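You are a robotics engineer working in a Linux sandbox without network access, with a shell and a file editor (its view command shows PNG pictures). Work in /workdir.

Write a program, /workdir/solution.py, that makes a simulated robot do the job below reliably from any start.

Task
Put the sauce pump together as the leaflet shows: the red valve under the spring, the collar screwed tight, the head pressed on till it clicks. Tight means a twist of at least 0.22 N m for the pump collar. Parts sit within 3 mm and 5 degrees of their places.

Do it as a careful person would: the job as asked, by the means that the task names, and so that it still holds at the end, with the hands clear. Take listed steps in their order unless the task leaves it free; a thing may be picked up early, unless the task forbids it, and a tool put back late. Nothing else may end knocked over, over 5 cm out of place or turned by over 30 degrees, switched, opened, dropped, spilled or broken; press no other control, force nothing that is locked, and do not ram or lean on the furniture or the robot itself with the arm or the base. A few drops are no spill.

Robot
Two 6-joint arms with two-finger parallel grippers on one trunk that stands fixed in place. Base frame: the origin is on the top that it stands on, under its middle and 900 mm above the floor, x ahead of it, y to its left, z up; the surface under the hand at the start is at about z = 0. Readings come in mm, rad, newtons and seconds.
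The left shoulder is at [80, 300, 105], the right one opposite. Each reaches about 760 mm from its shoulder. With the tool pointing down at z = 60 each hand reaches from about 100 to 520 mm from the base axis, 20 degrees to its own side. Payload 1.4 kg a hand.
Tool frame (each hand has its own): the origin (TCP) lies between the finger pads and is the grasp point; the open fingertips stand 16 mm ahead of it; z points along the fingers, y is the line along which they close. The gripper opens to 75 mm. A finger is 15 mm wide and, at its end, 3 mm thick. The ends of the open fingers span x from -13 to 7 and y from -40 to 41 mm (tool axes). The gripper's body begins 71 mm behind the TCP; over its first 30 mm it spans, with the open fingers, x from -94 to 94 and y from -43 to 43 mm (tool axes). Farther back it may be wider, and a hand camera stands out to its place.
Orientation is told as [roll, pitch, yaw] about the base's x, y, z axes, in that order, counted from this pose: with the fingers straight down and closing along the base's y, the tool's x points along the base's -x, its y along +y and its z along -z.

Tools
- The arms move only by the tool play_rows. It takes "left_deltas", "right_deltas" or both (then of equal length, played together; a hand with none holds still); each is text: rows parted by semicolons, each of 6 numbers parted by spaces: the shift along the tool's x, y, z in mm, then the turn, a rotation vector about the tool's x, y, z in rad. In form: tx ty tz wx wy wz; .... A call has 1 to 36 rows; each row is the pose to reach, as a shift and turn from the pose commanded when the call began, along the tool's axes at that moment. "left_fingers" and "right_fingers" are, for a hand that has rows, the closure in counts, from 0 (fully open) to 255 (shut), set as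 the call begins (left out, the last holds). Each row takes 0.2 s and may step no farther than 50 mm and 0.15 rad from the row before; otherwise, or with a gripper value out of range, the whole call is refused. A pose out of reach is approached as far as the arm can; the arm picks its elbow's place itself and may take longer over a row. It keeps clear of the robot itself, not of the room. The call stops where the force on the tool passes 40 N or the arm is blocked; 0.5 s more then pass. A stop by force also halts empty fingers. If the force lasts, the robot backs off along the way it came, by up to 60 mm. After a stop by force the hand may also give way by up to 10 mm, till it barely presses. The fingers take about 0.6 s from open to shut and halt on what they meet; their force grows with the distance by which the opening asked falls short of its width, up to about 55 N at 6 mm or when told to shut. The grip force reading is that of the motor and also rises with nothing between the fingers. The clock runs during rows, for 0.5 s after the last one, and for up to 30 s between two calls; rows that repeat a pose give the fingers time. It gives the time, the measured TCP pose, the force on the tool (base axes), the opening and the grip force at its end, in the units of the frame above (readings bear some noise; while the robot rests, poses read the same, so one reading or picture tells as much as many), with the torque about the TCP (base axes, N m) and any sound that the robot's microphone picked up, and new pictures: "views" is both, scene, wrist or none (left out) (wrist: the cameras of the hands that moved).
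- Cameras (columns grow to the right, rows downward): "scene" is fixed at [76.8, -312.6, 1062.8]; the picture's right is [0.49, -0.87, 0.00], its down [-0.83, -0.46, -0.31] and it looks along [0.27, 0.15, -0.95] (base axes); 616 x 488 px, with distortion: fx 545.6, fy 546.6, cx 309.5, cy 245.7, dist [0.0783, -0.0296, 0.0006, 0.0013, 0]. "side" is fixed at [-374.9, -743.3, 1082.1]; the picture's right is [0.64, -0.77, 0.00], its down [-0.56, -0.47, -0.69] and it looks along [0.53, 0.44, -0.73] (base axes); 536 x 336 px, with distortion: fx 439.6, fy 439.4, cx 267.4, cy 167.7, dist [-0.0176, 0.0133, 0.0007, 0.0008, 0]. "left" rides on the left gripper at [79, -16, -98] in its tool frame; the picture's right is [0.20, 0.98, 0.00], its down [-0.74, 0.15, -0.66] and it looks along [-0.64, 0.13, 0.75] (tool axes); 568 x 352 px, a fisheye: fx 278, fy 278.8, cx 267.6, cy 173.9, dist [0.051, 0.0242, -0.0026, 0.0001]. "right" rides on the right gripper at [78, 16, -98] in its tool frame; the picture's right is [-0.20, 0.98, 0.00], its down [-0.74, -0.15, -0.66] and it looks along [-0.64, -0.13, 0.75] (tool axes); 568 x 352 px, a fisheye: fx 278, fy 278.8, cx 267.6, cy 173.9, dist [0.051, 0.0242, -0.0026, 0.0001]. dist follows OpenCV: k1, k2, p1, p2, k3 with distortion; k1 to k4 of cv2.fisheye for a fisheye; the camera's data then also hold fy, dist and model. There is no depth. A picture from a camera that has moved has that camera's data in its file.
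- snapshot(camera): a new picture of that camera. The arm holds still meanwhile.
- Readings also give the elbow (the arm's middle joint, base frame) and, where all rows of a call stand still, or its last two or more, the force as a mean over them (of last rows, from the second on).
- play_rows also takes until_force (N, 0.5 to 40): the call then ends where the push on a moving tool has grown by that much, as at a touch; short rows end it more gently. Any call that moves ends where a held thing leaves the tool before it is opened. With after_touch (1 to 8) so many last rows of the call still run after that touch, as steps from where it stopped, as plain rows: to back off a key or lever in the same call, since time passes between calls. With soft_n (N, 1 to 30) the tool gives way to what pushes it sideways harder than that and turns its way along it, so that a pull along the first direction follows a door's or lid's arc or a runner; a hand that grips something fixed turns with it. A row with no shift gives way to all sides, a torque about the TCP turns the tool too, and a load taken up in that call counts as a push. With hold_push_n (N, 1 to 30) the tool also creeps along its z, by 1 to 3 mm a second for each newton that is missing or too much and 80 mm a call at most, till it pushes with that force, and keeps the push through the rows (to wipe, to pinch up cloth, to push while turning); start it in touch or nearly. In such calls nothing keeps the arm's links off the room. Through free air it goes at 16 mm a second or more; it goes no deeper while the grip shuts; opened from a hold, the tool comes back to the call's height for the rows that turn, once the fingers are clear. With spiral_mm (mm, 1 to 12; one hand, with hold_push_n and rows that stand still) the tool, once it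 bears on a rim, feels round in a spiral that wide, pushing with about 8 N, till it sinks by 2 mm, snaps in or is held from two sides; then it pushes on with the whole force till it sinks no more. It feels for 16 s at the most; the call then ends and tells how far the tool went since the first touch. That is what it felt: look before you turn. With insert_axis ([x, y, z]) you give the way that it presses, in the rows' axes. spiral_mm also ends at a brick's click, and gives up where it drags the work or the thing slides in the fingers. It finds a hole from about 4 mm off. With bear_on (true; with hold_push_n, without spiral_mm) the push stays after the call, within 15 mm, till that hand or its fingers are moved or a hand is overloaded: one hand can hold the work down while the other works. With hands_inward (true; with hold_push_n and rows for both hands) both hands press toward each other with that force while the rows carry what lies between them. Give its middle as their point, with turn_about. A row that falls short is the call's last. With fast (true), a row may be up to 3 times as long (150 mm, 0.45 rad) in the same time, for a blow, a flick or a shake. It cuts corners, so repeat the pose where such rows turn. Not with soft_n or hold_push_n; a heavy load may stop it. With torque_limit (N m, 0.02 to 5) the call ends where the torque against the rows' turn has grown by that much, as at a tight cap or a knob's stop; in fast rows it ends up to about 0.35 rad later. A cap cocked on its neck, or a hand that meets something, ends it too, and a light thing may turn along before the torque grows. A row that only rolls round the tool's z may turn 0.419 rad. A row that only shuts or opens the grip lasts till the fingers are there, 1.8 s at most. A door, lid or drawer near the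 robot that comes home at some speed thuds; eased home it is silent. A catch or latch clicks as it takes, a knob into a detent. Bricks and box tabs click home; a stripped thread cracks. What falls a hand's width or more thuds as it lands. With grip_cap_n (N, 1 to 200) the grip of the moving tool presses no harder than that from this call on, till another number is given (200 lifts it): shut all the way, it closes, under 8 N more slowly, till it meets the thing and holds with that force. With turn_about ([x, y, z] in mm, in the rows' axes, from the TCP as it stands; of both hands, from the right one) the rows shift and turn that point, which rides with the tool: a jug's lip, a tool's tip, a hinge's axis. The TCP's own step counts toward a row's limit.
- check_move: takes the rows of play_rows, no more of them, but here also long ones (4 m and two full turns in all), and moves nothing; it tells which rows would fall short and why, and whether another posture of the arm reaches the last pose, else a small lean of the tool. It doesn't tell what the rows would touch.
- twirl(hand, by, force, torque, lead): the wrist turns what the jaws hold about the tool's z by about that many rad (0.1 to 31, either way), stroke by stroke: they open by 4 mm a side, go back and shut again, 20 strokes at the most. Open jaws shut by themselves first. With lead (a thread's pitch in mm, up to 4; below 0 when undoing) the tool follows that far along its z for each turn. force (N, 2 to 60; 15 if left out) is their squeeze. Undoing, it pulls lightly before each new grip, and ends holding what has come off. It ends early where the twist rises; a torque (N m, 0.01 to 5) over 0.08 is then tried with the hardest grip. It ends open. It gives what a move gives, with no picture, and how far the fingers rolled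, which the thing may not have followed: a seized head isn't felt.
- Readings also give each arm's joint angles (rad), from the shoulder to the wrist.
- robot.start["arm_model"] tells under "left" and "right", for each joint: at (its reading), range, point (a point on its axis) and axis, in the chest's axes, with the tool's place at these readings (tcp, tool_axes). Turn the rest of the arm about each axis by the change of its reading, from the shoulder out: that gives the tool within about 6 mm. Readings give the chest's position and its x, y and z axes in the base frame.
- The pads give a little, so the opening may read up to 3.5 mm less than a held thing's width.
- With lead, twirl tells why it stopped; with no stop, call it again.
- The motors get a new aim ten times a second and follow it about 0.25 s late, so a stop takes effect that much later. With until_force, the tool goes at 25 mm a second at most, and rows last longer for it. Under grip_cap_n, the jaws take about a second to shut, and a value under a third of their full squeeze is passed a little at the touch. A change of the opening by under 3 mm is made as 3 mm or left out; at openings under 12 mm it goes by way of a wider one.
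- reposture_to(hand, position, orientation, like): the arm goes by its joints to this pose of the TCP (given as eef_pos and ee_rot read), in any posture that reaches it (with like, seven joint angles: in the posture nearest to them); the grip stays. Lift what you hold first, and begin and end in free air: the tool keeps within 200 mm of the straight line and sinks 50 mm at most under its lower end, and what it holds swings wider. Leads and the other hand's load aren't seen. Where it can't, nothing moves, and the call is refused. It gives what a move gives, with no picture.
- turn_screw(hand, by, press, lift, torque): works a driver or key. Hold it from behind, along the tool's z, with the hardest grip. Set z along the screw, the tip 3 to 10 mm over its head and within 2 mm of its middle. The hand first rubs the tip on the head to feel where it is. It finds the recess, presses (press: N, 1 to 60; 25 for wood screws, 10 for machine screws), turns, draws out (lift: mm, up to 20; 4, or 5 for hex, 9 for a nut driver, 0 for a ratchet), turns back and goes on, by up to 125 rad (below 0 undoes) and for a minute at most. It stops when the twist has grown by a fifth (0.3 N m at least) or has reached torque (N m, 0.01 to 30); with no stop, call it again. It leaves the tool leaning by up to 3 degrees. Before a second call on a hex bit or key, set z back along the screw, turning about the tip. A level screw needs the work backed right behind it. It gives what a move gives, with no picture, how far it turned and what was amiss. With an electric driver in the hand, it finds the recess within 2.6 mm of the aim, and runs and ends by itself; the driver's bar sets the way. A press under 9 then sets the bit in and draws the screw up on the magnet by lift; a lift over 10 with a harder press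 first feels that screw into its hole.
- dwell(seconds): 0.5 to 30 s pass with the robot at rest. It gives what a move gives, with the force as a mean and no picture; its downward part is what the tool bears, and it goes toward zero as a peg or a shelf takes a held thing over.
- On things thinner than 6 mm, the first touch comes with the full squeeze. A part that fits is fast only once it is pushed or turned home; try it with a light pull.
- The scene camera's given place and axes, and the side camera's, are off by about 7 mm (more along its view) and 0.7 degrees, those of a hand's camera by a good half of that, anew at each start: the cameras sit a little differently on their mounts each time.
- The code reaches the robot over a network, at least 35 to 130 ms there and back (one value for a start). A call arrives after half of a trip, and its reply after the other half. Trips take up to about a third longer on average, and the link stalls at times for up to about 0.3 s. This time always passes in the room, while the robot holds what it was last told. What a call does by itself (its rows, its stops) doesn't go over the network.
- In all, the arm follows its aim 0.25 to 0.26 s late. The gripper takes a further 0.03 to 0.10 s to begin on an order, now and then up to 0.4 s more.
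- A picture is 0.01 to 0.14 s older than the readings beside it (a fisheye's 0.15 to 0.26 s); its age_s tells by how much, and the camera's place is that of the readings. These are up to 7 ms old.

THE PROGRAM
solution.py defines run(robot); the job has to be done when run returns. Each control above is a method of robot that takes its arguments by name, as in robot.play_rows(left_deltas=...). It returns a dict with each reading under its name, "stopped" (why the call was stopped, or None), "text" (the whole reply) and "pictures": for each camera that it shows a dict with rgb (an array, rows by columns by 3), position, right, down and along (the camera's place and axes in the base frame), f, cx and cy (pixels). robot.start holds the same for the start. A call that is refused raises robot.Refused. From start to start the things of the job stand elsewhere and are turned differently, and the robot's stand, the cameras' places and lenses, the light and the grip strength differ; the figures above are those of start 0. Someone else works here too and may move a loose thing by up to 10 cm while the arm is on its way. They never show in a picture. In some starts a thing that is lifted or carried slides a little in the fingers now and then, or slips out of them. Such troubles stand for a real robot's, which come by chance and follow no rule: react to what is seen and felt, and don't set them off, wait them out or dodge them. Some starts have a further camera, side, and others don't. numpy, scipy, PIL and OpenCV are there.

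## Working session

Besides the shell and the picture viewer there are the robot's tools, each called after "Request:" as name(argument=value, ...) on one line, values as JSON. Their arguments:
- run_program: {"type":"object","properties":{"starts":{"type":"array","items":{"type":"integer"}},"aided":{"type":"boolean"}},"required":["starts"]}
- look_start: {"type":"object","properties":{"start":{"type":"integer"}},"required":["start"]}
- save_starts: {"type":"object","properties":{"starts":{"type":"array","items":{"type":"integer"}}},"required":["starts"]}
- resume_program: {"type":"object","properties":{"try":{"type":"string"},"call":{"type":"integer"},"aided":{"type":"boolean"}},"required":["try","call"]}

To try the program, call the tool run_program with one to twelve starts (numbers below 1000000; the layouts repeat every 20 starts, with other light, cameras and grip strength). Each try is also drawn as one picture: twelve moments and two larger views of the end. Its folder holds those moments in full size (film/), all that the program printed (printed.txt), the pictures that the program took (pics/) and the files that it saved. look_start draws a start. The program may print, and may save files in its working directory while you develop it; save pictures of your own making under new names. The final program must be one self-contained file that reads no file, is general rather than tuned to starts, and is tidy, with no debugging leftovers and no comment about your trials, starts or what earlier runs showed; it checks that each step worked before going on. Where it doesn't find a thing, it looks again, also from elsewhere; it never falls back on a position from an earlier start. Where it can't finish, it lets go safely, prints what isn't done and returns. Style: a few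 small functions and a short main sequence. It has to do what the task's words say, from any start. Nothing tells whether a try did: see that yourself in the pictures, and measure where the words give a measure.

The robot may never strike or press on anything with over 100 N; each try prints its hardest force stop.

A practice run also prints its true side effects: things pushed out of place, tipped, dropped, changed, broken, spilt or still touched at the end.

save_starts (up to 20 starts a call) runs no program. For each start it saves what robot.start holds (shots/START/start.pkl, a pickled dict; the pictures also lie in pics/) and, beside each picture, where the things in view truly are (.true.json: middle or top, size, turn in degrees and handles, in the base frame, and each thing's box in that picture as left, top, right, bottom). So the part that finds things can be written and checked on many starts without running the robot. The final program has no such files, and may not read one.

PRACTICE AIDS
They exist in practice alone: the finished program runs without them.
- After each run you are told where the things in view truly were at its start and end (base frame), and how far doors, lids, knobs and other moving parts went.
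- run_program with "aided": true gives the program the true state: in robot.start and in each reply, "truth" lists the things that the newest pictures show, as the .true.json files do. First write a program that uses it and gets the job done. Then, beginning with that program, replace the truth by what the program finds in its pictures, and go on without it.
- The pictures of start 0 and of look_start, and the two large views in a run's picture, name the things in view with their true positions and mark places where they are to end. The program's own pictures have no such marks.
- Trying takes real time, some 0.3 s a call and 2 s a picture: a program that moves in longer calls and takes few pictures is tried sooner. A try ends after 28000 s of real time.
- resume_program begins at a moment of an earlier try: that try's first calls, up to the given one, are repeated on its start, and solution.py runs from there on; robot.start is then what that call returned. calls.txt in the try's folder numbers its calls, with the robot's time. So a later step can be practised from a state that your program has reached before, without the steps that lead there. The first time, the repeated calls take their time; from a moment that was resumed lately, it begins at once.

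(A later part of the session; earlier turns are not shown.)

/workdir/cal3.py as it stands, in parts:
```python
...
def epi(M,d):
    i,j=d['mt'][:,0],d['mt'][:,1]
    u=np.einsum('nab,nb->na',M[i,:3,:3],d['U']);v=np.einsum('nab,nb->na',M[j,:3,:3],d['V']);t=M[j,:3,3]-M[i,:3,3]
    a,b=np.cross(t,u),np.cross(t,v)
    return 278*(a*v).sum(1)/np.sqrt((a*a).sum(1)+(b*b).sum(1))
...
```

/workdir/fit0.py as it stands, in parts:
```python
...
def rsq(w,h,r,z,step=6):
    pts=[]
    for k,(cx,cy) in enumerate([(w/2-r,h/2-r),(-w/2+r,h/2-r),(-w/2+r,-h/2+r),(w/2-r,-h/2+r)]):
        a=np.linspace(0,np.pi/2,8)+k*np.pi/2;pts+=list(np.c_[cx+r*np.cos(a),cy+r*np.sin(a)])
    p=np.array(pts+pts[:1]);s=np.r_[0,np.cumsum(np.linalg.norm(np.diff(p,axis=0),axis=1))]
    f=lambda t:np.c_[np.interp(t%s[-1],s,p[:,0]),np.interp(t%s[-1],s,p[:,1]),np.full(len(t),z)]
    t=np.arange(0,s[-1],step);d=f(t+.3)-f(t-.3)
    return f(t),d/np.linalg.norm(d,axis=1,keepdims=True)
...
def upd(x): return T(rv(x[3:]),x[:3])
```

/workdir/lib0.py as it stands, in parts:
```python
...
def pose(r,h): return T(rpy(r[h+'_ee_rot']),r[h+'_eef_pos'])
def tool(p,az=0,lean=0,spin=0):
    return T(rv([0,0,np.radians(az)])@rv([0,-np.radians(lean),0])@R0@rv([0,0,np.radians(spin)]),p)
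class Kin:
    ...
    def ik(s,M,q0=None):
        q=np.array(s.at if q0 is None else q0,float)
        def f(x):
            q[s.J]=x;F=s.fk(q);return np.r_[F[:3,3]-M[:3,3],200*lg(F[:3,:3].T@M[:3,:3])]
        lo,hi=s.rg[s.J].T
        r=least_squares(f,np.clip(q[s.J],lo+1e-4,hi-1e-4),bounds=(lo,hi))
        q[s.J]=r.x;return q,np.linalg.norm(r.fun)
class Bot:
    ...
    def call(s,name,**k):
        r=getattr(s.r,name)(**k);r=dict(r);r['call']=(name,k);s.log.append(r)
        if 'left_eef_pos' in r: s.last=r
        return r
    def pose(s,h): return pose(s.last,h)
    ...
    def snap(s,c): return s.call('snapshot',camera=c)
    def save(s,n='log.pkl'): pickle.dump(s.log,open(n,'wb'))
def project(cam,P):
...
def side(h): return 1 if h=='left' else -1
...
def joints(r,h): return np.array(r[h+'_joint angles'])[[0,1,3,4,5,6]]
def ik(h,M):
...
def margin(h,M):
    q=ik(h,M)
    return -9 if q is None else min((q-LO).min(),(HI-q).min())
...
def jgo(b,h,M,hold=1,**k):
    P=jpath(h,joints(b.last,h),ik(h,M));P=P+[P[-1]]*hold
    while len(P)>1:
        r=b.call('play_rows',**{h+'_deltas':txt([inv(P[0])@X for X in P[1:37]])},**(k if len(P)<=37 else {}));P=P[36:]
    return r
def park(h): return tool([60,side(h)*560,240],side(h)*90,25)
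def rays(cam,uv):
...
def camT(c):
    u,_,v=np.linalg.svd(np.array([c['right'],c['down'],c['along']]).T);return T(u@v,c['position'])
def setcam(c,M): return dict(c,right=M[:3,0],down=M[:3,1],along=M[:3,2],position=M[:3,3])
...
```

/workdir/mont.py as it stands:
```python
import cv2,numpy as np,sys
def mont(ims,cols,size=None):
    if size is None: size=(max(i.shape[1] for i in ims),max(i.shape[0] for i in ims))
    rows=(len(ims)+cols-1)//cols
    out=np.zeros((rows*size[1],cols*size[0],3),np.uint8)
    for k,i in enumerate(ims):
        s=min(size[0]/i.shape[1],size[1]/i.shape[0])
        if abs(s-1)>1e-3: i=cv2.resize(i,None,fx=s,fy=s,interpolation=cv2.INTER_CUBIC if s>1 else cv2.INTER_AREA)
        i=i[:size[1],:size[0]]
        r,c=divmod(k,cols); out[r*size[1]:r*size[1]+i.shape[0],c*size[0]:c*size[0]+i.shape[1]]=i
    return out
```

```bash
cd /workdir
for s in 1 3 9; do ls -l --time-style=full-iso runs/005_start$s/{solution.py,log.pkl} | cut -c42-70; done
cat > solution.py <<'E'
import sys,os
sys.path.insert(0,'/workdir')
from lib0 import *
LOOKS=[(250,280,230,0,35,0),(370,330,200,-35,30,0),(380,120,250,-10,40,25),(260,60,170,-60,15,0),(330,-60,190,-30,35,-25),(220,140,260,10,50,0),(340,180,160,-55,25,30),(300,40,240,-10,35,-30)]
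def run(robot):
    b=Bot(robot)
    try:
        for h in ('left','right'):
            p=b.pose(h)[:3,3];az=np.degrees(np.arctan2(p[1]-300*side(h),p[0]-60))
            jgo(b,h,tool([60+280*np.cos(np.radians(az)),300*side(h)+280*np.sin(np.radians(az)),240],az,25));jgo(b,h,park(h))
        b.snap('scene')
        if 'side' in robot.start['pictures']: b.snap('side')
        for h in ('left','right'):
            s=side(h)
            for x,y,z,az,l,sp in LOOKS:
                jgo(b,h,tool([x,s*y,z],s*az,l,s*sp),hold=2,views='wrist');b.log[-1]['tag']='cal'
            jgo(b,h,tool([250,s*280,230],0,35));jgo(b,h,park(h))
        if robot.start['truth'][0]['centre'][0] in(279,236):
            jgo(b,'left',tool([250,280,230],0,35));jgo(b,'right',tool([250,-280,230],0,35))
            jgo(b,'left',tool([300,60,200],0,30),hold=2,views='wrist')
            for p,az,l in(([300,-110,230],90,55),([220,-80,240],50,55),([380,-100,230],110,50),([230,-90,170],55,70)):
                if margin('right',tool(p,az,l))>0: jgo(b,'right',tool(p,az,l),hold=2,views='wrist');b.log[-1]['tag']='side'
            jgo(b,'right',tool([300,-110,230],90,55),hold=2)
            for f in(85,170,255):
                b.call('play_rows',left_deltas='0 0 0 0 0 0;0 0 0 0 0 0;0 0 0 0 0 0',left_fingers=f,views='wrist');b.log[-1]['tag']='fing'
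                b.snap('right')
    finally: b.save()
E
python3 -c "
from solution import *
for x,y,z,az,l,sp in LOOKS: print(np.round(ik('left',tool([x,y,z],az,l,sp)),2),round(margin('left',tool([x,y,z],az,l,sp)),2))
print(margin('right',tool([300,-110,230],90,55)))
"
```

```text
-31 02:01:23.897545710 +0000 
-31 01:58:57.180322543 +0000 
-31 02:01:24.549545738 +0000 
-31 01:58:57.299039788 +0000 
-31 02:01:23.417545690 +0000 
-31 01:58:56.796957039 +0000 
[ 0.15 -0.59  1.87  1.26  1.66  0.12] 0.28
[-0.2  -0.05  1.59  1.22  1.2  -0.74] 0.32
[ 0.65  0.02  1.41  1.07  1.87 -0.06] 0.47
[ 0.88  0.09  1.53  1.25  1.53 -0.17] 0.28
[0.95 0.3  1.29 0.98 1.81 0.79] 0.56
[ 1.23 -0.27  1.62  1.61  2.43  1.32] -0.07
[ 0.4  -0.13  1.83  1.07  1.35 -1.04] 0.47
[0.9  0.01 1.42 1.23 1.96 1.15] 0.3
0.37152521644423997
```

```bash
cd /workdir; sed -i 's/(220,140,260,10,50,0)/(270,170,220,10,50,0)/' solution.py; python3 -c "
from solution import *
print([round(margin('left',tool([x,y,z],az,l,sp)),2) for x,y,z,az,l,sp in LOOKS])"
```

```text
[np.float64(0.28), np.float64(0.32), np.float64(0.47), np.float64(0.28), np.float64(0.56), np.float64(0.38), np.float64(0.47), np.float64(0.3)]
```

Request:
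run_program(starts=[2,9,16,19], aided=true)

```text
start 2: the program ran to its end; ended at 99 s after 39 calls; force stops 0; side effects: none; picture: runs/006_start2/film.png
truly, at the start (base frame, mm): sauce crock middle [236.0, 4.0, 62.0], turned -17.0 degrees; crock lid middle [217.0, 285.0, 25.0], turned -119.0 degrees; pump barrel middle [343.0, 290.0, 60.0], turned 28.0 degrees; foot valve middle [413.0, 249.0, 20.0], turned 77.0 degrees; return spring middle [433.0, -102.0, 35.0], turned -26.0 degrees; pump plunger middle [387.0, -110.0, 60.0], turned -90.0 degrees; portion ring middle [344.0, -66.0, 18.0], turned 148.0 degrees; portion ring middle [456.0, 117.0, 12.0], turned -89.0 degrees; pump collar middle [223.0, -131.0, 25.0], turned 99.0 degrees; pump head middle [415.0, -4.0, 24.0], turned -142.0 degrees; roasted bean jar middle [410.0, 400.0, 50.0], turned -90.0 degrees; sauce pump leaflet middle [605.0, 282.0, 133.0], turned -87.0 degrees; sample pouch middle [320.0, -480.0, 6.0]; cup of grounds middle [370.0, 530.0, 33.0], turned -90.0 degrees; sealer jaw middle [640.0, -401.0, 160.0], turned to -24.0 degrees (shut -24.0, open 0.0); print key middle [593.0, -110.0, 79.0], slid to -0.0 (shut 0.0, open 3.0)
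truly, at the end (base frame, mm): sauce crock middle [236.0, 4.0, 62.0], turned -17.0 degrees; crock lid middle [217.0, 285.0, 25.0], turned -119.0 degrees; pump barrel middle [343.0, 290.0, 60.0], turned 28.0 degrees; foot valve middle [413.0, 249.0, 20.0], turned 77.0 degrees; return spring middle [433.0, -102.0, 35.0], turned -26.0 degrees; pump plunger middle [387.0, -110.0, 60.0], turned -90.0 degrees; portion ring middle [344.0, -66.0, 18.0], turned 148.0 degrees; portion ring middle [456.0, 117.0, 12.0], turned -89.0 degrees; pump collar middle [223.0, -131.0, 25.0], turned 99.0 degrees; pump head middle [415.0, -4.0, 24.0], turned -142.0 degrees; pump drying board middle [313.0, 16.0, 14.0], turned -90.0 degrees; print key middle [593.0, -110.0, 79.0], slid to -0.0 (shut 0.0, open 3.0); label printer middle [610.0, -70.0, 51.0], turned -90.0 degrees; sauce pump leaflet middle [605.0, 282.0, 133.0], turned -87.0 degrees; label printer cover middle [661.0, -70.0, 91.0], turned to -0.0 degrees (shut 0.0, open 95.0); roasted bean jar middle [410.0, 400.0, 50.0], turned -90.0 degrees
truly, parts that move: sealer jaw turns from -24 (shut) to 0 (open) degrees: -24 at the start, -24 to -24 on the way, -24 at the end; print key slides from 0 (shut) to 3 (open) mm: -0 at the start, -0 to -0 on the way, -0 at the end; label printer cover turns from 0 (shut) to 95 (open) degrees: -0 at the start, -0 to -0 on the way, -0 at the end

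start 9: the program ran to its end; ended at 96 s after 39 calls; force stops 0; side effects: none; picture: runs/006_start9/film.png
truly, at the start (base frame, mm): sauce crock middle [279.0, -126.0, 62.0], turned 98.0 degrees; crock lid middle [210.0, 187.0, 25.0], turned 94.0 degrees; pump barrel middle [500.0, 1.0, 44.0], turned -59.0 degrees; foot valve middle [459.0, 87.0, 20.0], turned 144.0 degrees; return spring middle [428.0, -90.0, 35.0], turned 1.0 degrees; pump plunger middle [410.0, -190.0, 60.0], turned -90.0 degrees; portion ring middle [394.0, -237.0, 18.0], turned 63.0 degrees; portion ring middle [483.0, -261.0, 12.0], turned 87.0 degrees; pump collar middle [456.0, -342.0, 25.0], turned 58.0 degrees; pump head middle [218.0, -276.0, 24.0], turned -146.0 degrees; roasted bean jar middle [410.0, 300.0, 50.0], turned -90.0 degrees; cup of grounds middle [370.0, 430.0, 33.0], turned -90.0 degrees; print key middle [593.0, -210.0, 79.0], slid to -0.0 (shut 0.0, open 3.0); probe thermometer middle [249.0, 393.0, 9.0], turned -100.0 degrees; sauce pump leaflet middle [615.0, 162.0, 133.0], turned -93.0 degrees; pump drying board middle [335.0, -66.0, 14.0], turned -90.0 degrees
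truly, at the end (base frame, mm): sauce crock middle [279.0, -126.0, 62.0], turned 98.0 degrees; crock lid middle [210.0, 187.0, 25.0], turned 94.0 degrees; pump barrel middle [500.0, 1.0, 44.0], turned -59.0 degrees; foot valve middle [459.0, 87.0, 20.0], turned 144.0 degrees; return spring middle [428.0, -90.0, 35.0], turned 1.0 degrees; pump plunger middle [410.0, -190.0, 60.0], turned -90.0 degrees; portion ring middle [394.0, -237.0, 18.0], turned 63.0 degrees; portion ring middle [483.0, -261.0, 12.0], turned 87.0 degrees; pump collar middle [456.0, -342.0, 25.0], turned 58.0 degrees; pump head middle [218.0, -276.0, 24.0], turned -146.0 degrees; pump drying board middle [335.0, -66.0, 14.0], turned -90.0 degrees; roasted bean jar middle [410.0, 300.0, 50.0], turned -90.0 degrees; sauce pump leaflet middle [615.0, 162.0, 133.0], turned -93.0 degrees; print key middle [593.0, -210.0, 79.0], slid to -0.0 (shut 0.0, open 3.0); label printer middle [610.0, -170.0, 51.0], turned -90.0 degrees; label printer cover middle [661.0, -170.0, 91.0], turned to -0.0 degrees (shut 0.0, open 95.0)
truly, parts that move: print key slides from 0 (shut) to 3 (open) mm: -0 at the start, -0 to -0 on the way, -0 at the end; label printer cover turns from 0 (shut) to 95 (open) degrees: -0 at the start, -0 to -0 on the way, -0 at the end; sealer jaw turns from -24 (shut) to 0 (open) degrees: -24 at the start, -24 to -24 on the way, -24 at the end; grinder crank turns from 0 (shut) to 360 (open) degrees: -0 at the start, -0 to -0 on the way, -0 at the end

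start 16: the program ran to its end; ended at 73 s after 26 calls; force stops 0; side effects: none; picture: runs/006_start16/film.png
truly, at the start (base frame, mm): sauce crock middle [313.0, -236.0, 62.0], turned -53.0 degrees; crock lid middle [215.0, 5.0, 25.0], turned 136.0 degrees; pump barrel middle [494.0, 32.0, 22.0], turned -47.0 degrees; foot valve middle [343.0, 62.0, 20.0], turned -167.0 degrees; return spring middle [239.0, -448.0, 35.0], turned 126.0 degrees; pump plunger middle [399.0, -353.0, 60.0], turned -89.0 degrees; portion ring middle [427.0, -226.0, 18.0], turned 10.0 degrees; portion ring middle [422.0, -312.0, 18.0], turned 126.0 degrees; pump collar middle [315.0, -117.0, 25.0], turned -94.0 degrees; pump head middle [480.0, -500.0, 17.0], turned 80.0 degrees; roasted bean jar middle [410.0, 150.0, 50.0], turned -90.0 degrees; cup of grounds middle [370.0, 280.0, 33.0], turned -90.0 degrees; pump drying board middle [322.0, -230.0, 14.0], turned -89.0 degrees; probe thermometer middle [249.0, 243.0, 9.0], turned -100.0 degrees; print key middle [593.0, -360.0, 79.0], slid to -0.0 (shut 0.0, open 3.0); label printer middle [610.0, -320.0, 51.0], turned -90.0 degrees
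truly, at the end (base frame, mm): sauce crock middle [313.0, -236.0, 62.0], turned -53.0 degrees; crock lid middle [215.0, 5.0, 25.0], turned 136.0 degrees; pump barrel middle [494.0, 32.0, 22.0], turned -47.0 degrees; foot valve middle [343.0, 62.0, 20.0], turned -167.0 degrees; return spring middle [239.0, -448.0, 35.0], turned 126.0 degrees; pump plunger middle [399.0, -353.0, 60.0], turned -89.0 degrees; portion ring middle [427.0, -226.0, 18.0], turned 10.0 degrees; portion ring middle [422.0, -312.0, 18.0], turned 126.0 degrees; pump collar middle [315.0, -117.0, 25.0], turned -94.0 degrees; pump head middle [480.0, -500.0, 17.0], turned 80.0 degrees; teal t-shirt middle [98.0, 534.0, 32.0], its own corners (two of the hem, then the upper outer ends) [[19.0, 529.0, 1.0], [91.0, 539.0, 1.0], [148.0, 436.0, 1.0], [43.0, 611.0, 1.0]], the middle of its top edge [182.0, 512.0, 5.0], 20% lying open; bench brush middle [250.0, 470.0, 7.0], turned -82.0 degrees; sample pouch middle [320.0, -730.0, 6.0]; probe thermometer middle [249.0, 243.0, 9.0], turned -100.0 degrees; new lot bean jar middle [420.0, 530.0, 50.0], turned -90.0 degrees; sample pouch middle [320.0, -845.0, 6.0]
truly, parts that move: print key slides from 0 (shut) to 3 (open) mm: -0 at the start, -0 to -0 on the way, -0 at the end; label printer cover turns from 0 (shut) to 95 (open) degrees: -0 at the start, -0 to -0 on the way, -0 at the end; grinder crank turns from 0 (shut) to 360 (open) degrees: -0 at the start, -0 to -0 on the way, -0 at the end

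start 19: the program ran to its end; ended at 72 s after 26 calls; force stops 0; side effects: none; picture: runs/006_start19/film.png
truly, at the start (base frame, mm): sauce crock middle [261.0, 34.0, 62.0], turned 159.0 degrees; crock lid middle [227.0, 350.0, 25.0], turned 97.0 degrees; pump barrel middle [408.0, -53.0, 60.0], turned 53.0 degrees; foot valve middle [346.0, 413.0, 20.0], turned 134.0 degrees; return spring middle [472.0, -138.0, 35.0], turned 82.0 degrees; pump plunger middle [426.0, 1.0, 60.0], turned -91.0 degrees; portion ring middle [449.0, 122.0, 18.0], turned -78.0 degrees; portion ring middle [461.0, 50.0, 18.0], turned 28.0 degrees; pump collar middle [329.0, 236.0, 25.0], turned 94.0 degrees; pump head middle [287.0, -92.0, 24.0], turned 74.0 degrees; sample pouch middle [320.0, -380.0, 6.0]; pump drying board middle [353.0, 127.0, 14.0], turned -91.0 degrees; roasted bean jar middle [410.0, 500.0, 50.0], turned -90.0 degrees; sauce pump leaflet middle [637.0, 325.0, 133.0], turned -91.0 degrees; sealer jaw middle [640.0, -301.0, 160.0], turned to -24.0 degrees (shut -24.0, open 0.0); sample pouch middle [320.0, -495.0, 6.0]
truly, at the end (base frame, mm): sauce crock middle [261.0, 34.0, 62.0], turned 159.0 degrees; crock lid middle [227.0, 350.0, 25.0], turned 97.0 degrees; pump barrel middle [408.0, -53.0, 60.0], turned 53.0 degrees; foot valve middle [346.0, 413.0, 20.0], turned 134.0 degrees; return spring middle [472.0, -138.0, 35.0], turned 82.0 degrees; pump plunger middle [426.0, 1.0, 60.0], turned -91.0 degrees; portion ring middle [449.0, 122.0, 18.0], turned -78.0 degrees; portion ring middle [461.0, 50.0, 18.0], turned 28.0 degrees; pump collar middle [329.0, 236.0, 25.0], turned 94.0 degrees; pump head middle [287.0, -92.0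, 24.0], turned 74.0 degrees; probe thermometer middle [249.0, 593.0, 9.0], turned -100.0 degrees; sample pouch middle [320.0, -495.0, 6.0]; cup of grounds middle [370.0, 630.0, 33.0], turned -90.0 degrees; teal t-shirt middle [98.0, 884.0, 32.0], its own corners (two of the hem, then the upper outer ends) [[19.0, 879.0, 1.0], [91.0, 889.0, 1.0], [148.0, 786.0, 1.0], [43.0, 961.0, 1.0]], the middle of its top edge [182.0, 862.0, 5.0], 20% lying open; bench brush middle [250.0, 820.0, 7.0], turned -82.0 degrees; sample pouch middle [320.0, -380.0, 6.0]
truly, parts that move: sealer jaw turns from -24 (shut) to 0 (open) degrees: -24 at the start, -24 to -24 on the way, -24 at the end; sealer timer dial turns from 0 (shut) to 100 (open) degrees: 0 at the start, 0 to 0 on the way, 0 at the end; print key slides from 0 (shut) to 3 (open) mm: -0 at the start, -0 to -0 on the way, -0 at the end; label printer cover turns from 0 (shut) to 95 (open) degrees: -0 at the start, -0 to -0 on the way, -0 at the end
```

```bash
cd /workdir; cat > cal5.py <<'E'
from cal3 import *
from mont import *
import itertools,sys
sift=cv2.SIFT_create(contrastThreshold=.015)
PLAY=np.radians([.04,.03,0,.1,.18,.18])
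def calib(L,use_scene=True):
    V=[];play={h:np.zeros(6) for h in('left','right')};last={h:joints(L[0],h) for h in play};mount={}
    for r in L:
        if 'time_s' in r:
            for h in play:
                q=joints(r,h);play[h]=np.clip(play[h]+q-last[h],-PLAY,PLAY);last[h]=q;cur=r
        for k,c in r.get('pictures',{}).items():
            if k in play:
                q=ik(k,pose(cur,k));mount[k]=inv(pose(cur,k))@camT(c)
                V.append(dict(h=k,q=q-play[k],c=c,tag=r.get('tag'),op=cur[k+'_opening']))
            elif k=='scene' and r is not L[0]: V.append(dict(h=k,c=c,tag='cal'))
    A=V;V=[v for v in V if v['tag']=='cal']
    for h in play:
        st=np.array([v['c']['rgb'].mean(2) for v in V if v['h']==h]);ok=cv2.erode(((np.max(st,axis=0)>110)).astype(np.uint8),np.ones((11,11)))
        for v in V:
            if v['h']==h: v['ok']=ok
    for v in V:
        g=cv2.cvtColor(v['c']['rgb'],cv2.COLOR_RGB2GRAY)
        k,d=sift.detectAndCompute(g,v.get('ok'));v['F']=(rays(v['c'],np.array([p.pt for p in k])-.25),np.sqrt(d/d.sum(1,keepdims=True)))
    mt=[];cnt={}
    for i,j in itertools.combinations(range(len(V)),2):
        F,G=V[i]['F'],V[j]['F'];S=F[1]@G[1].T;b=S.argmax(1);top=np.sort(S,1)[:,-2:];g=((1-top[:,1])<.6*(1-top[:,0]))&(S.argmax(0)[b]==np.arange(len(b)))
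        a=np.nonzero(g)[0];b=b[a]
        for x,y in zip(a,b): mt.append((i,j,*F[0][x],*G[0][y]))
    mt=np.array(mt);d=dict(mt=mt[:,:2].astype(int),U=mt[:,2:5],V=mt[:,5:])
    sc=np.r_[np.tile(np.r_[.007,.02,.02,.04,.04,.04,2.5,2.5,2.5,.004,.004,.004,.004],2),7,7,7,.01,.01,.01]
    def cam(v,x):
        if v['h']=='scene': return camT(v['c'])@upd(x[26:])
        y=x[:13] if v['h']=='left' else x[13:26];q=v['q']+y[:6];q[1]+=(y[12]+.004)*(np.sin(q[1])-.3)
        return fk(v['h'],q)@mount[v['h']]@upd(y[6:12])
    m=lambda x:np.array([cam(v,x) for v in V]);y=0*sc
    for c in(12,4,1.5,.7,.5):
        e=epi(m(y*sc),d);w=1/(1+(e/c)**2)
        y=least_squares(lambda y:np.r_[w*epi(m(y*sc),d)/max(1,c),y],y,max_nfev=4).x
    e=epi(m(y*sc),d);ok=np.abs(e)<1.2
    for (i,j),o in zip(d['mt'],ok): k=V[i]['h'][0]+V[j]['h'][0];cnt[k]=cnt.get(k,0)+int(o)
    x=y*sc;print(cnt,len(e),'%.2f'%np.std(e[ok]))
    for z in(x[:13],x[13:26]): print('  ',np.degrees(z[:6]),z[6:9],np.degrees(z[9:]))
    print('  ',x[26:29],np.degrees(x[29:]))
    for v in A: v['M']=cam(v,x);v['c']=setcam(v['c'],v['M'])
    return A,x,mount
if __name__=='__main__':
  ims=[];R={}
  for s in(2,9,16,19):
    L=pickle.load(open(f'runs/006_start{s}/log.pkl','rb'));A,x,mount=calib(L);R[s]=(A,x,mount)
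    th={t['name']:t for r in L for t in r['truth']}
    for v in [A[2],A[6],A[14]]:
        im=v['c']['rgb'][:,:,::-1].copy()
        for n,w,h,z in(('pump drying board',620,260,12),('sauce crock',112,112,112),('crock lid',114,114,22)):
            t=th[n];P=rsq(w,h,10,z,8)[0]@rv([0,0,np.radians(t['yaw'])]).T+[*t['centre'][:2],0]
            for u in project(v['c'],P):
                if np.abs(u).max()<2000: cv2.circle(im,tuple(int(round(x)) for x in u),1,(0,255,0),-1)
        ims.append(im[::-1,::-1].copy())
  cv2.imwrite('v/a.png',mont(ims,3,(568,352)));pickle.dump(R,open('cal5.pkl','wb'))
E
time python3 cal5.py
```

```text
{'sl': 319, 'sr': 210, 'll': 2553, 'lr': 3766, 'rr': 1862} 12957 0.46
   [ 0.09  0.17  0.45 -0.52 -1.92 -0.91] [2.58 4.15 0.62] [-0.22  0.09  0.02  0.58]
   [-2.11  1.35  1.35  1.78 -3.57  1.02] [ 4.97  9.18 -9.62] [-0.24  0.13  0.01  0.48]
   [-0.89 -5.32  6.98] [ 0.28 -0.21  0.96]
{'sl': 659, 'sr': 328, 'll': 2818, 'lr': 3869, 'rr': 1766} 13540 0.45
   [ 0.37  0.75 -0.16  2.09  2.34 -4.82] [-1.32  8.43 -4.38] [-0.02 -0.03  0.06  0.04]
   [ 1.5   1.61 -1.86  1.75  2.25 -0.84] [ 1.2   1.42 -0.42] [-0.7  -0.28 -0.29 -0.21]
   [  0.92   1.5  -17.93] [-0.44 -0.91  0.13]
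{'sl': 330, 'sr': 285, 'll': 2874, 'lr': 5100, 'rr': 2602} 15439 0.44
   [-0.24  0.48  1.08  0.79 -2.03  0.28] [ 2.47  4.32 -0.36] [0.03 0.26 0.16 0.23]
   [-0.49  0.72  0.66  2.54  0.23  2.36] [-1.84  4.69 -4.05] [-0.26  0.07  0.14  0.16]
   [-2.81  2.71 -5.21] [-0.65 -0.53  0.02]
{'sl': 393, 'sr': 200, 'll': 2437, 'lr': 3760, 'rr': 2000} 12752 0.46
   [-0.16  0.38  0.75  0.18  0.09 -0.03] [4.32 4.05 0.18] [-0.29  0.39  0.23  0.19]
   [ 0.38  0.83  0.11 -0.75  0.06 -2.  ] [ 3.77  5.07 -4.45] [-0.46  0.03 -0.09  0.05]
   [-3.05  1.48  9.56] [-0.59 -0.84 -0.29]
real	0m21.873s
user	0m38.397s
sys	0m0.701s
```

View /workdir/v/a.png

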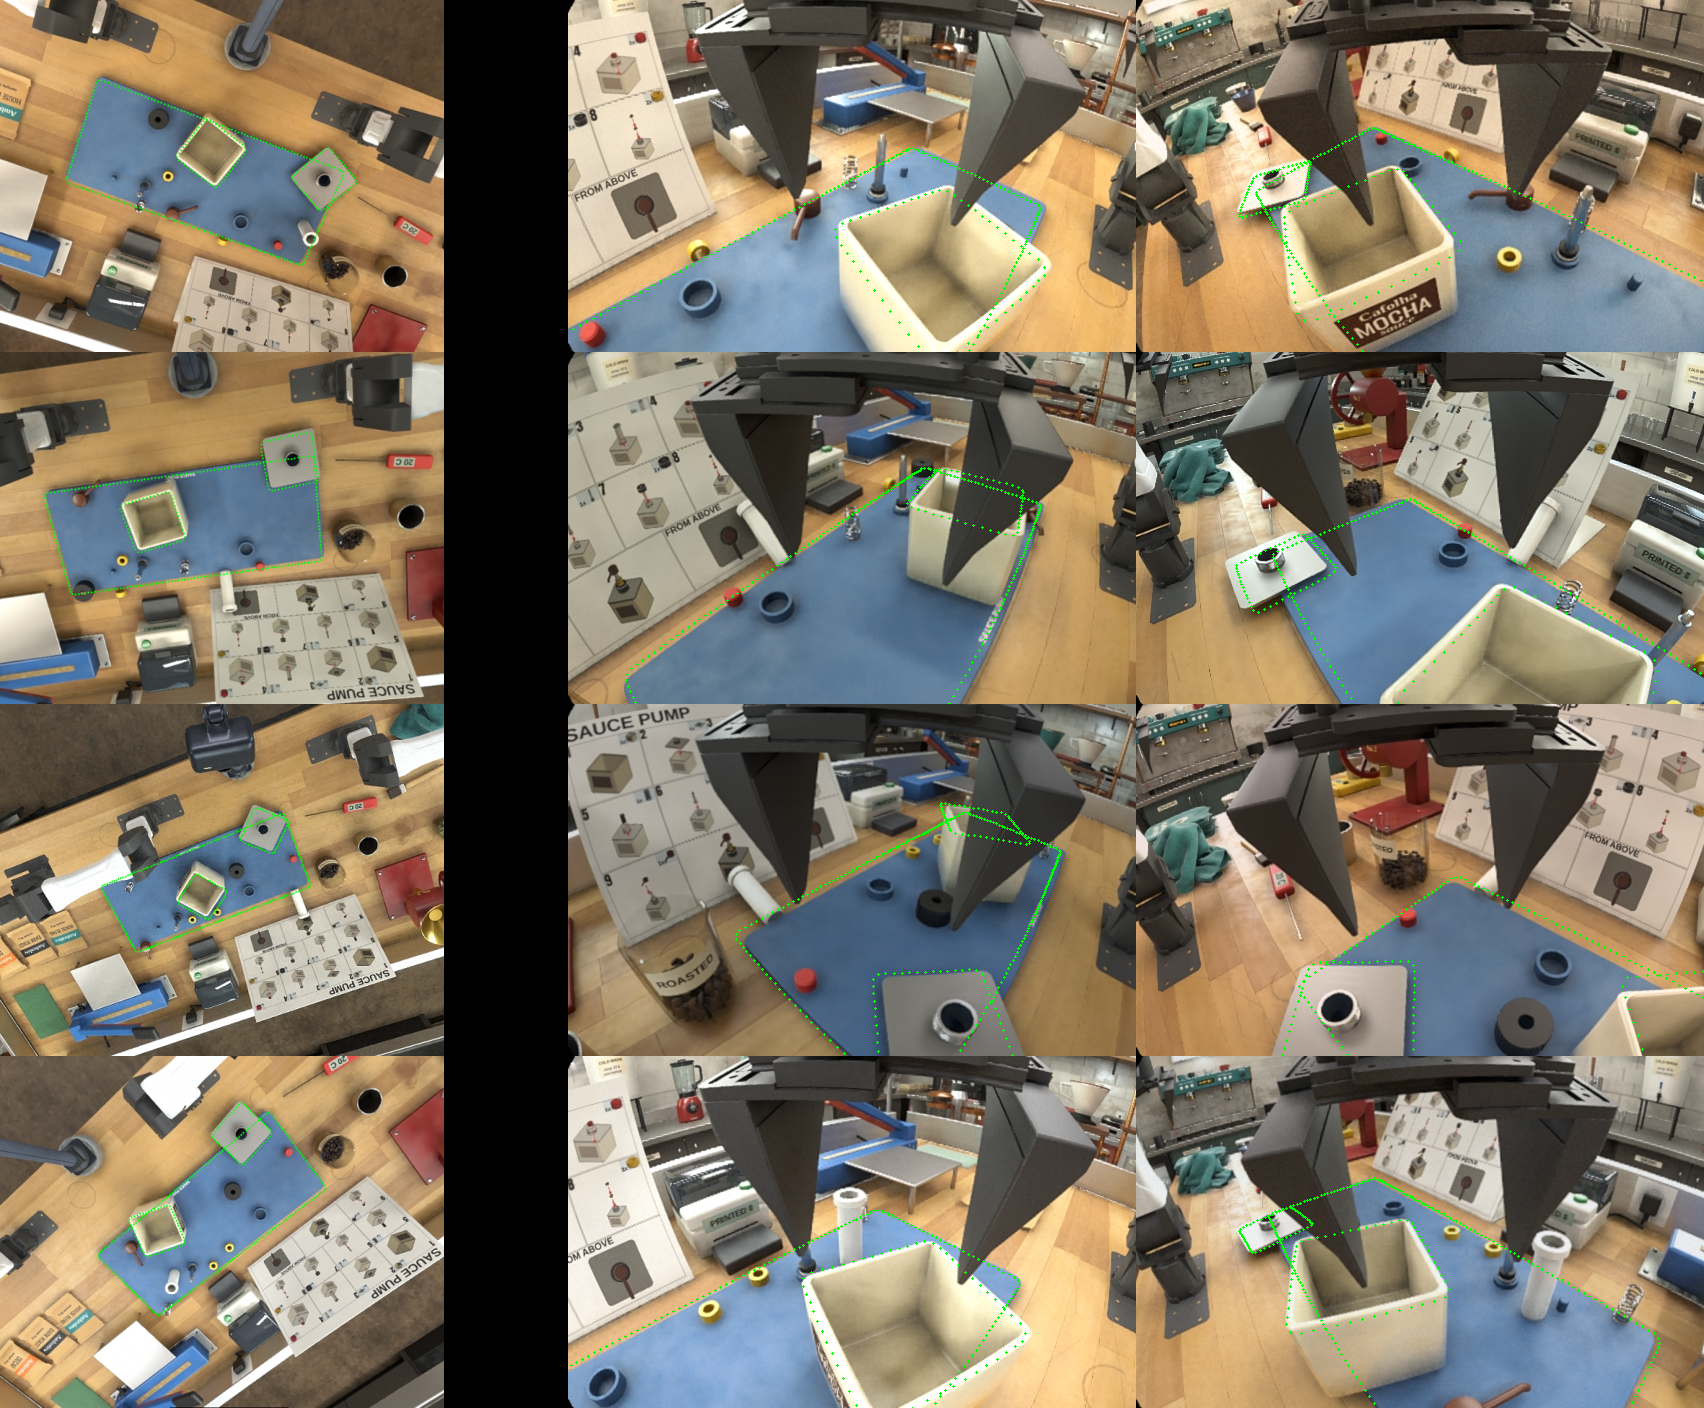

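```bash
cd /workdir; cat > cal6.py <<'E'
from cal3 import *
import itertools,sys,os
sift=cv2.SIFT_create(contrastThreshold=.015)
def load(s):
    L=pickle.load(open(f'runs/005_start{s}/log.pkl','rb'))
    V=[];dr={h:np.zeros(6) for h in('left','right')};last={h:joints(L[0],h) for h in dr}
    for r in L:
        if 'time_s' in r:
            for h in dr:
                q=joints(r,h);dr[h]=np.clip(dr[h]+(q-last[h])/.005,-1,1);last[h]=q;cur=r
        for k,c in r.get('pictures',{}).items():
            if k in dr and r is not L[0]: V.append(dict(h=k,q=ik(k,pose(cur,k)),d=dr[k],c=c,X=inv(pose(cur,k))@camT(c)))
    for h in dr:
        st=np.array([v['c']['rgb'].mean(2) for v in V if v['h']==h]);ok=cv2.erode(((np.percentile(st,85,axis=0)>95)).astype(np.uint8),np.ones((11,11)))
        for v in V:
            if v['h']==h:
                k,d=sift.detectAndCompute(cv2.cvtColor(v['c']['rgb'],cv2.COLOR_RGB2GRAY),ok);v['F']=(rays(v['c'],np.array([p.pt for p in k])-.25),np.sqrt(d/d.sum(1,keepdims=True)))
    mt=[]
    for i,j in itertools.combinations(range(len(V)),2):
        F,G=V[i]['F'],V[j]['F'];S=F[1]@G[1].T;b=S.argmax(1);top=np.sort(S,1)[:,-2:];g=((1-top[:,1])<.5*(1-top[:,0]))&(S.argmax(0)[b]==np.arange(len(b)))
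        a=np.nonzero(g)[0];b=b[a]
        for x,y in zip(a,b): mt.append((i,j,*F[0][x],*G[0][y]))
    mt=np.random.default_rng(0).permutation(np.array(mt))[:15000]
    for v in V: del v['F']
    return V,dict(mt=mt[:,:2].astype(int),U=mt[:,2:5],V=mt[:,5:])
def Tn(ax,a,p):
    M=np.tile(np.eye(4),(len(a),1,1));M[:,:3,:3]=Rot.from_rotvec(np.outer(a,ax)).as_matrix();return M@T(np.eye(3),p)
def fkn(s,q,g):
    return T(rv(g[3:6]/300),np.array([60,300*s,105])+g[:3])@Tn([0,0,-s],q[:,0],[20,0,0])@Tn([0,1,0],q[:,1],[0,0,264+g[6]])@Tn([0,1,0],q[:,2],[-60,0,245+g[7]])@Tn([0,1,0],q[:,3],[0,0,73.7+g[8]])@Tn([-s,0,0],q[:,4]-np.pi/2,[0,0,0])@Tn([0,0,-s],q[:,5],[44,0,166.5])
names=dict(off=[.02,.02,.02,.04,.04,.04],mount=[3,3,3,.005,.005,.005],play=[.003]*6,sag=[.01]*3,base=[5,5,5,5,5,1e-6],link=[3,3,3],gain=[.02]*6,quad=[.01]*6)
def fit(V,d,use):
    sc=np.concatenate([names[n] for n in use]*2);N=len(sc)//2
    def split(x):
        P={n:np.zeros(len(v)) for n,v in names.items()};k=0
        for n in use: P[n]=x[k:k+len(names[n])];k+=len(names[n])
        return P
    Q={h:(np.array([v['q'] for v in V if v['h']==h]),np.array([v['d'] for v in V if v['h']==h]),[v['X'] for v in V if v['h']==h][0]) for h in('left','right')}
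    def m(x):
        o=[]
        for h,y in zip(Q,(x[:N],x[N:])):
            P=split(y);q,dr,X=Q[h];c=q-[.3,.2,1.4,1.2,1.57,0];e=P['off']+P['play']*dr+P['gain']*c+P['quad']*c*c
            e[:,1]+=P['sag'][0]*(np.sin(q[:,1])-.3);e[:,2]+=P['sag'][1]*(np.sin(q[:,1]+q[:,2])-.9);e[:,3]+=P['sag'][2]*np.sin(q[:,1:4].sum(1))
            o.append(fkn(side(h),q+e,np.r_[P['base'],P['link']])@X@upd(P['mount']))
        return np.concatenate(o)
    y=0*sc
    for c in(12,4,1.5,.7,.5,.5):
        e=epi(m(y*sc),d);w=1/(1+(e/c)**2)
        y=least_squares(lambda y:np.r_[w*epi(m(y*sc),d)/max(1,c),y],y,max_nfev=3).x
    e=epi(m(y*sc),d);print(use,'%.3f'%np.median(np.abs(e)))
    for z in((y*sc)[:N],(y*sc)[N:]):
        P=split(z);print('    ',*[np.r_[P[n][:3],np.degrees(P[n][3:])] if n=='mount' else P[n] if n in('base','link') else np.degrees(P[n]) for n in use])
    return m(y*sc)
if __name__=='__main__':
  for s in map(int,sys.argv[1:]):
    f=f'cal6_{s}.pkl'
    if not os.path.exists(f): pickle.dump(load(s),open(f,'wb'))
    V,d=pickle.load(open(f,'rb'))
    for use in(['off','mount','play','sag'],['off','mount','play','sag','base'],['off','mount','play','sag','link'],['off','mount','play','sag','gain'],list(names)): fit(V,d,use)
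E
time OMP_NUM_THREADS=1 python3 cal6.py 9 > a.txt & OMP_NUM_THREADS=1 python3 cal6.py 1 > b.txt; wait; cat a.txt b.txt | tr -s ' '
```

```text
['off', 'mount', 'play', 'sag'] 0.590
 [-0.01 1.07 -0.02 1.57 2.5 -4.7 ] [ 0.39 1.6 -0.55 -0.02 0.02 0.1 ] [-0.05 0. 0.11 -0.07 -0.2 -0.18] [ 0.19 -1.7 0.62]
 [ 1.26 1.12 0.43 -0.55 2.31 -1.35] [-0.38 0.31 0.9 -0.36 -0.13 -0.13] [-0.04 -0.08 0.01 -0.07 -0.11 -0.21] [0.26 0.59 0.15]
['off', 'mount', 'play', 'sag', 'base'] 0.544
 [ 0.29 1.05 -0.43 2.24 2.53 -4.73] [ 0.65 2.27 -0.82 -0.04 0.04 0.12] [-0.03 -0.03 0.09 -0.07 -0.2 -0.15] [ 0.33 -1.42 0.63] [ 1.3 -4.3 -0.94 -0.7 0.78 -0. ]
 [ 1. 1.35 0.65 -0.67 2.38 -1.27] [-0.33 -0.73 2.46 -0.28 -0.16 -0.16] [-0.04 -0.08 0.01 -0.06 -0.11 -0.21] [0.48 0.3 0.48] [-1.3 4.3 0.94 2.59 -0.76 0. ]
['off', 'mount', 'play', 'sag', 'link'] 0.563
 [-0.19 1.04 -0.46 2.2 2.53 -4.78] [ 1.18 -1.51 -0.1 -0.02 -0.03 0.05] [-0.05 -0.02 0.09 -0.07 -0.21 -0.19] [ 0.26 -1.77 0.43] [ 4.17 4.23 -2.25]
 [ 1.08 0.93 -0.12 0.35 2.35 -1.36] [-0.71 -2.02 0.82 -0.36 -0.11 -0.11] [-0.04 -0.08 0.02 -0.07 -0.11 -0.21] [0.46 0.4 0.2 ] [3.59 6.95 0.24]
['off', 'mount', 'play', 'sag', 'gain'] 0.529
 [-0.09 0.97 -0.86 2.27 2.42 -4.68] [ 0.59 -0.49 -0.22 -0.07 -0.03 0.06] [-0.02 -0.06 0.03 -0.07 -0.18 -0.15] [-0.67 -1.69 1.37] [ 0.26 2.18 1.44 0.88 -0.54 -0.13]
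 [ 1.15 1.21 -0.68 0.44 2.34 -1.25] [-0.6 -2.47 2.17 -0.2 -0.18 -0.16] [-0.06 -0.07 0.01 -0.06 -0.11 -0.2 ] [0.66 0.13 0.41] [ 0.51 0.34 0.7 0.01 0.08 -0.21]
['off', 'mount', 'play', 'sag', 'base', 'link', 'gain', 'quad'] 0.465
 [ 0.54 0.94 -0.22 1.95 2.45 -4.83] [ 1.05 -0.2 0.93 -0.15 0.02 0.09] [-0.03 -0.08 -0.01 -0.06 -0.21 -0.19] [-0.09 -0.59 0.65] [ 0.68 -4.21 -0.32 -1.01 0.77 -0. ] [ 1.18 0.6 -2.92] [-0.81 0.12 0. 0.28 -0.41 0.1 ] [ 0.61 0.2 0.46 1.4 -0.51 0.49]
 [ 0.92 0.91 0.06 0.47 2.41 -1.21] [-0.28 -1.65 3.4 -0.18 -0.21 -0.2 ] [-0.06 -0.07 0.02 -0.05 -0.1 -0.2 ] [0.55 0.25 0.24] [-0.68 4.21 0.32 1.65 -0.76 -0. ] [0.63 0.57 1.15] [ 0.34 0.25 0.05 -0.66 0.02 -0.25] [-0.06 0.38 -0.42 0.2 0.49 0.3 ]
['off', 'mount', 'play', 'sag'] 0.429
 [ 2.21 0.7 -0.78 -3.66 -1.37 1.54] [-0.86 -2.22 -2.85 0.14 -0.16 -0.14] [-0.04 0.01 0.04 -0.02 -0.17 -0.19] [0.59 0.57 0.67]
 [-2.28 0.47 0.22 1.4 1.64 -1.08] [ 1.25 -1.75 -0.34 0.03 -0.29 -0.31] [-0.08 -0. 0.04 -0.21 -0.22 -0.24] [ 0.08 -0.41 0.24]
['off', 'mount', 'play', 'sag', 'base'] 0.424
 [ 1.37 0.66 -0.49 -4.03 -1.38 1.56] [-1.2 -3.71 -2.06 0.13 -0.14 -0.11] [-0.04 0.01 0.04 -0.01 -0.17 -0.2 ] [0.55 0.36 0.79] [-4.88 1.45 1.16 -0.41 -0.17 0. ]
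 [-1.31 0.4 -0.05 1.65 1.62 -1.06] [ 1.2 -0.75 -1.14 -0.03 -0.24 -0.26] [-0.08 0.01 0.05 -0.19 -0.22 -0.24] [-0.06 -0.17 0.04] [ 4.88 -1.45 -1.16 -1.91 0.19 0. ]
['off', 'mount', 'play', 'sag', 'link'] 0.411
 [ 2.44 0.56 -1.14 -3.15 -1.39 1.56] [-1.08 -3.33 -2.14 0.18 -0.14 -0.12] [-0.05 0.01 0.04 -0.01 -0.16 -0.19] [ 0.6 -0.07 0.76] [-2.67 2.76 -0.32]
 [-2.38 0.17 -0. 1.85 1.64 -1.06] [ 1.38 1.96 -1.65 0.03 -0.29 -0.31] [-0.08 0.02 0.05 -0.22 -0.21 -0.23] [ 0.13 -0.19 0.38] [-3.41 -1.61 3.85]
['off', 'mount', 'play', 'sag', 'gain'] 0.401
 [ 1.9 0.39 -1.32 -2.6 -1.37 1.64] [-0.88 -4.28 -2.54 0.25 -0.11 -0.1 ] [-0.07 0.01 0.04 -0.02 -0.16 -0.18] [ 0.02 -0.19 -0.08] [ 0.53 0.43 -0.17 -0.77 0.15 -0.04]
 [-2.06 0.2 -0.14 2.23 1.64 -1.03] [ 1.45 -1.34 0.99 -0.07 -0.28 -0.3 ] [-0.08 0.01 0.05 -0.21 -0.2 -0.22] [-0.31 0.05 -0.1 ] [ 0.01 0.11 -0.3 -0.41 -0.55 -0.11]
['off', 'mount', 'play', 'sag', 'base', 'link', 'gain', 'quad'] 0.384
 [ 1.13 0.08 -1.39 -2.55 -1.38 1.55] [-0.92 -3.23 -3.04 0.25 -0.11 -0.09] [-0.07 -0. 0.03 -0.02 -0.17 -0.2 ] [ 0.02 -0.03 0.12] [-4.43 -0.87 -0.46 1.38 0.29 -0. ] [-1.81 1.15 -0.25] [-0.12 0.41 -0.2 -0.59 0.36 -0.02] [ 0.66 -0.13 0.12 0.31 -0.15 0.06]
 [-1.3 0.07 -0.2 2.23 1.6 -1.06] [ 0.92 -0.29 0.47 -0.05 -0.26 -0.27] [-0.08 0.01 0.06 -0.2 -0.2 -0.22] [-0.19 0.1 0.22] [ 4.43 0.87 0.46 -0.46 -0.29 -0. ] [-1.65 0.19 1. ] [-0.14 0.48 0.05 -0.21 -0.49 -0.15] [ 0.17 0.39 -0.28 0.52 0.11 0.25]
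real	0m26.274s
user	0m25.170s
sys	0m0.859s
```

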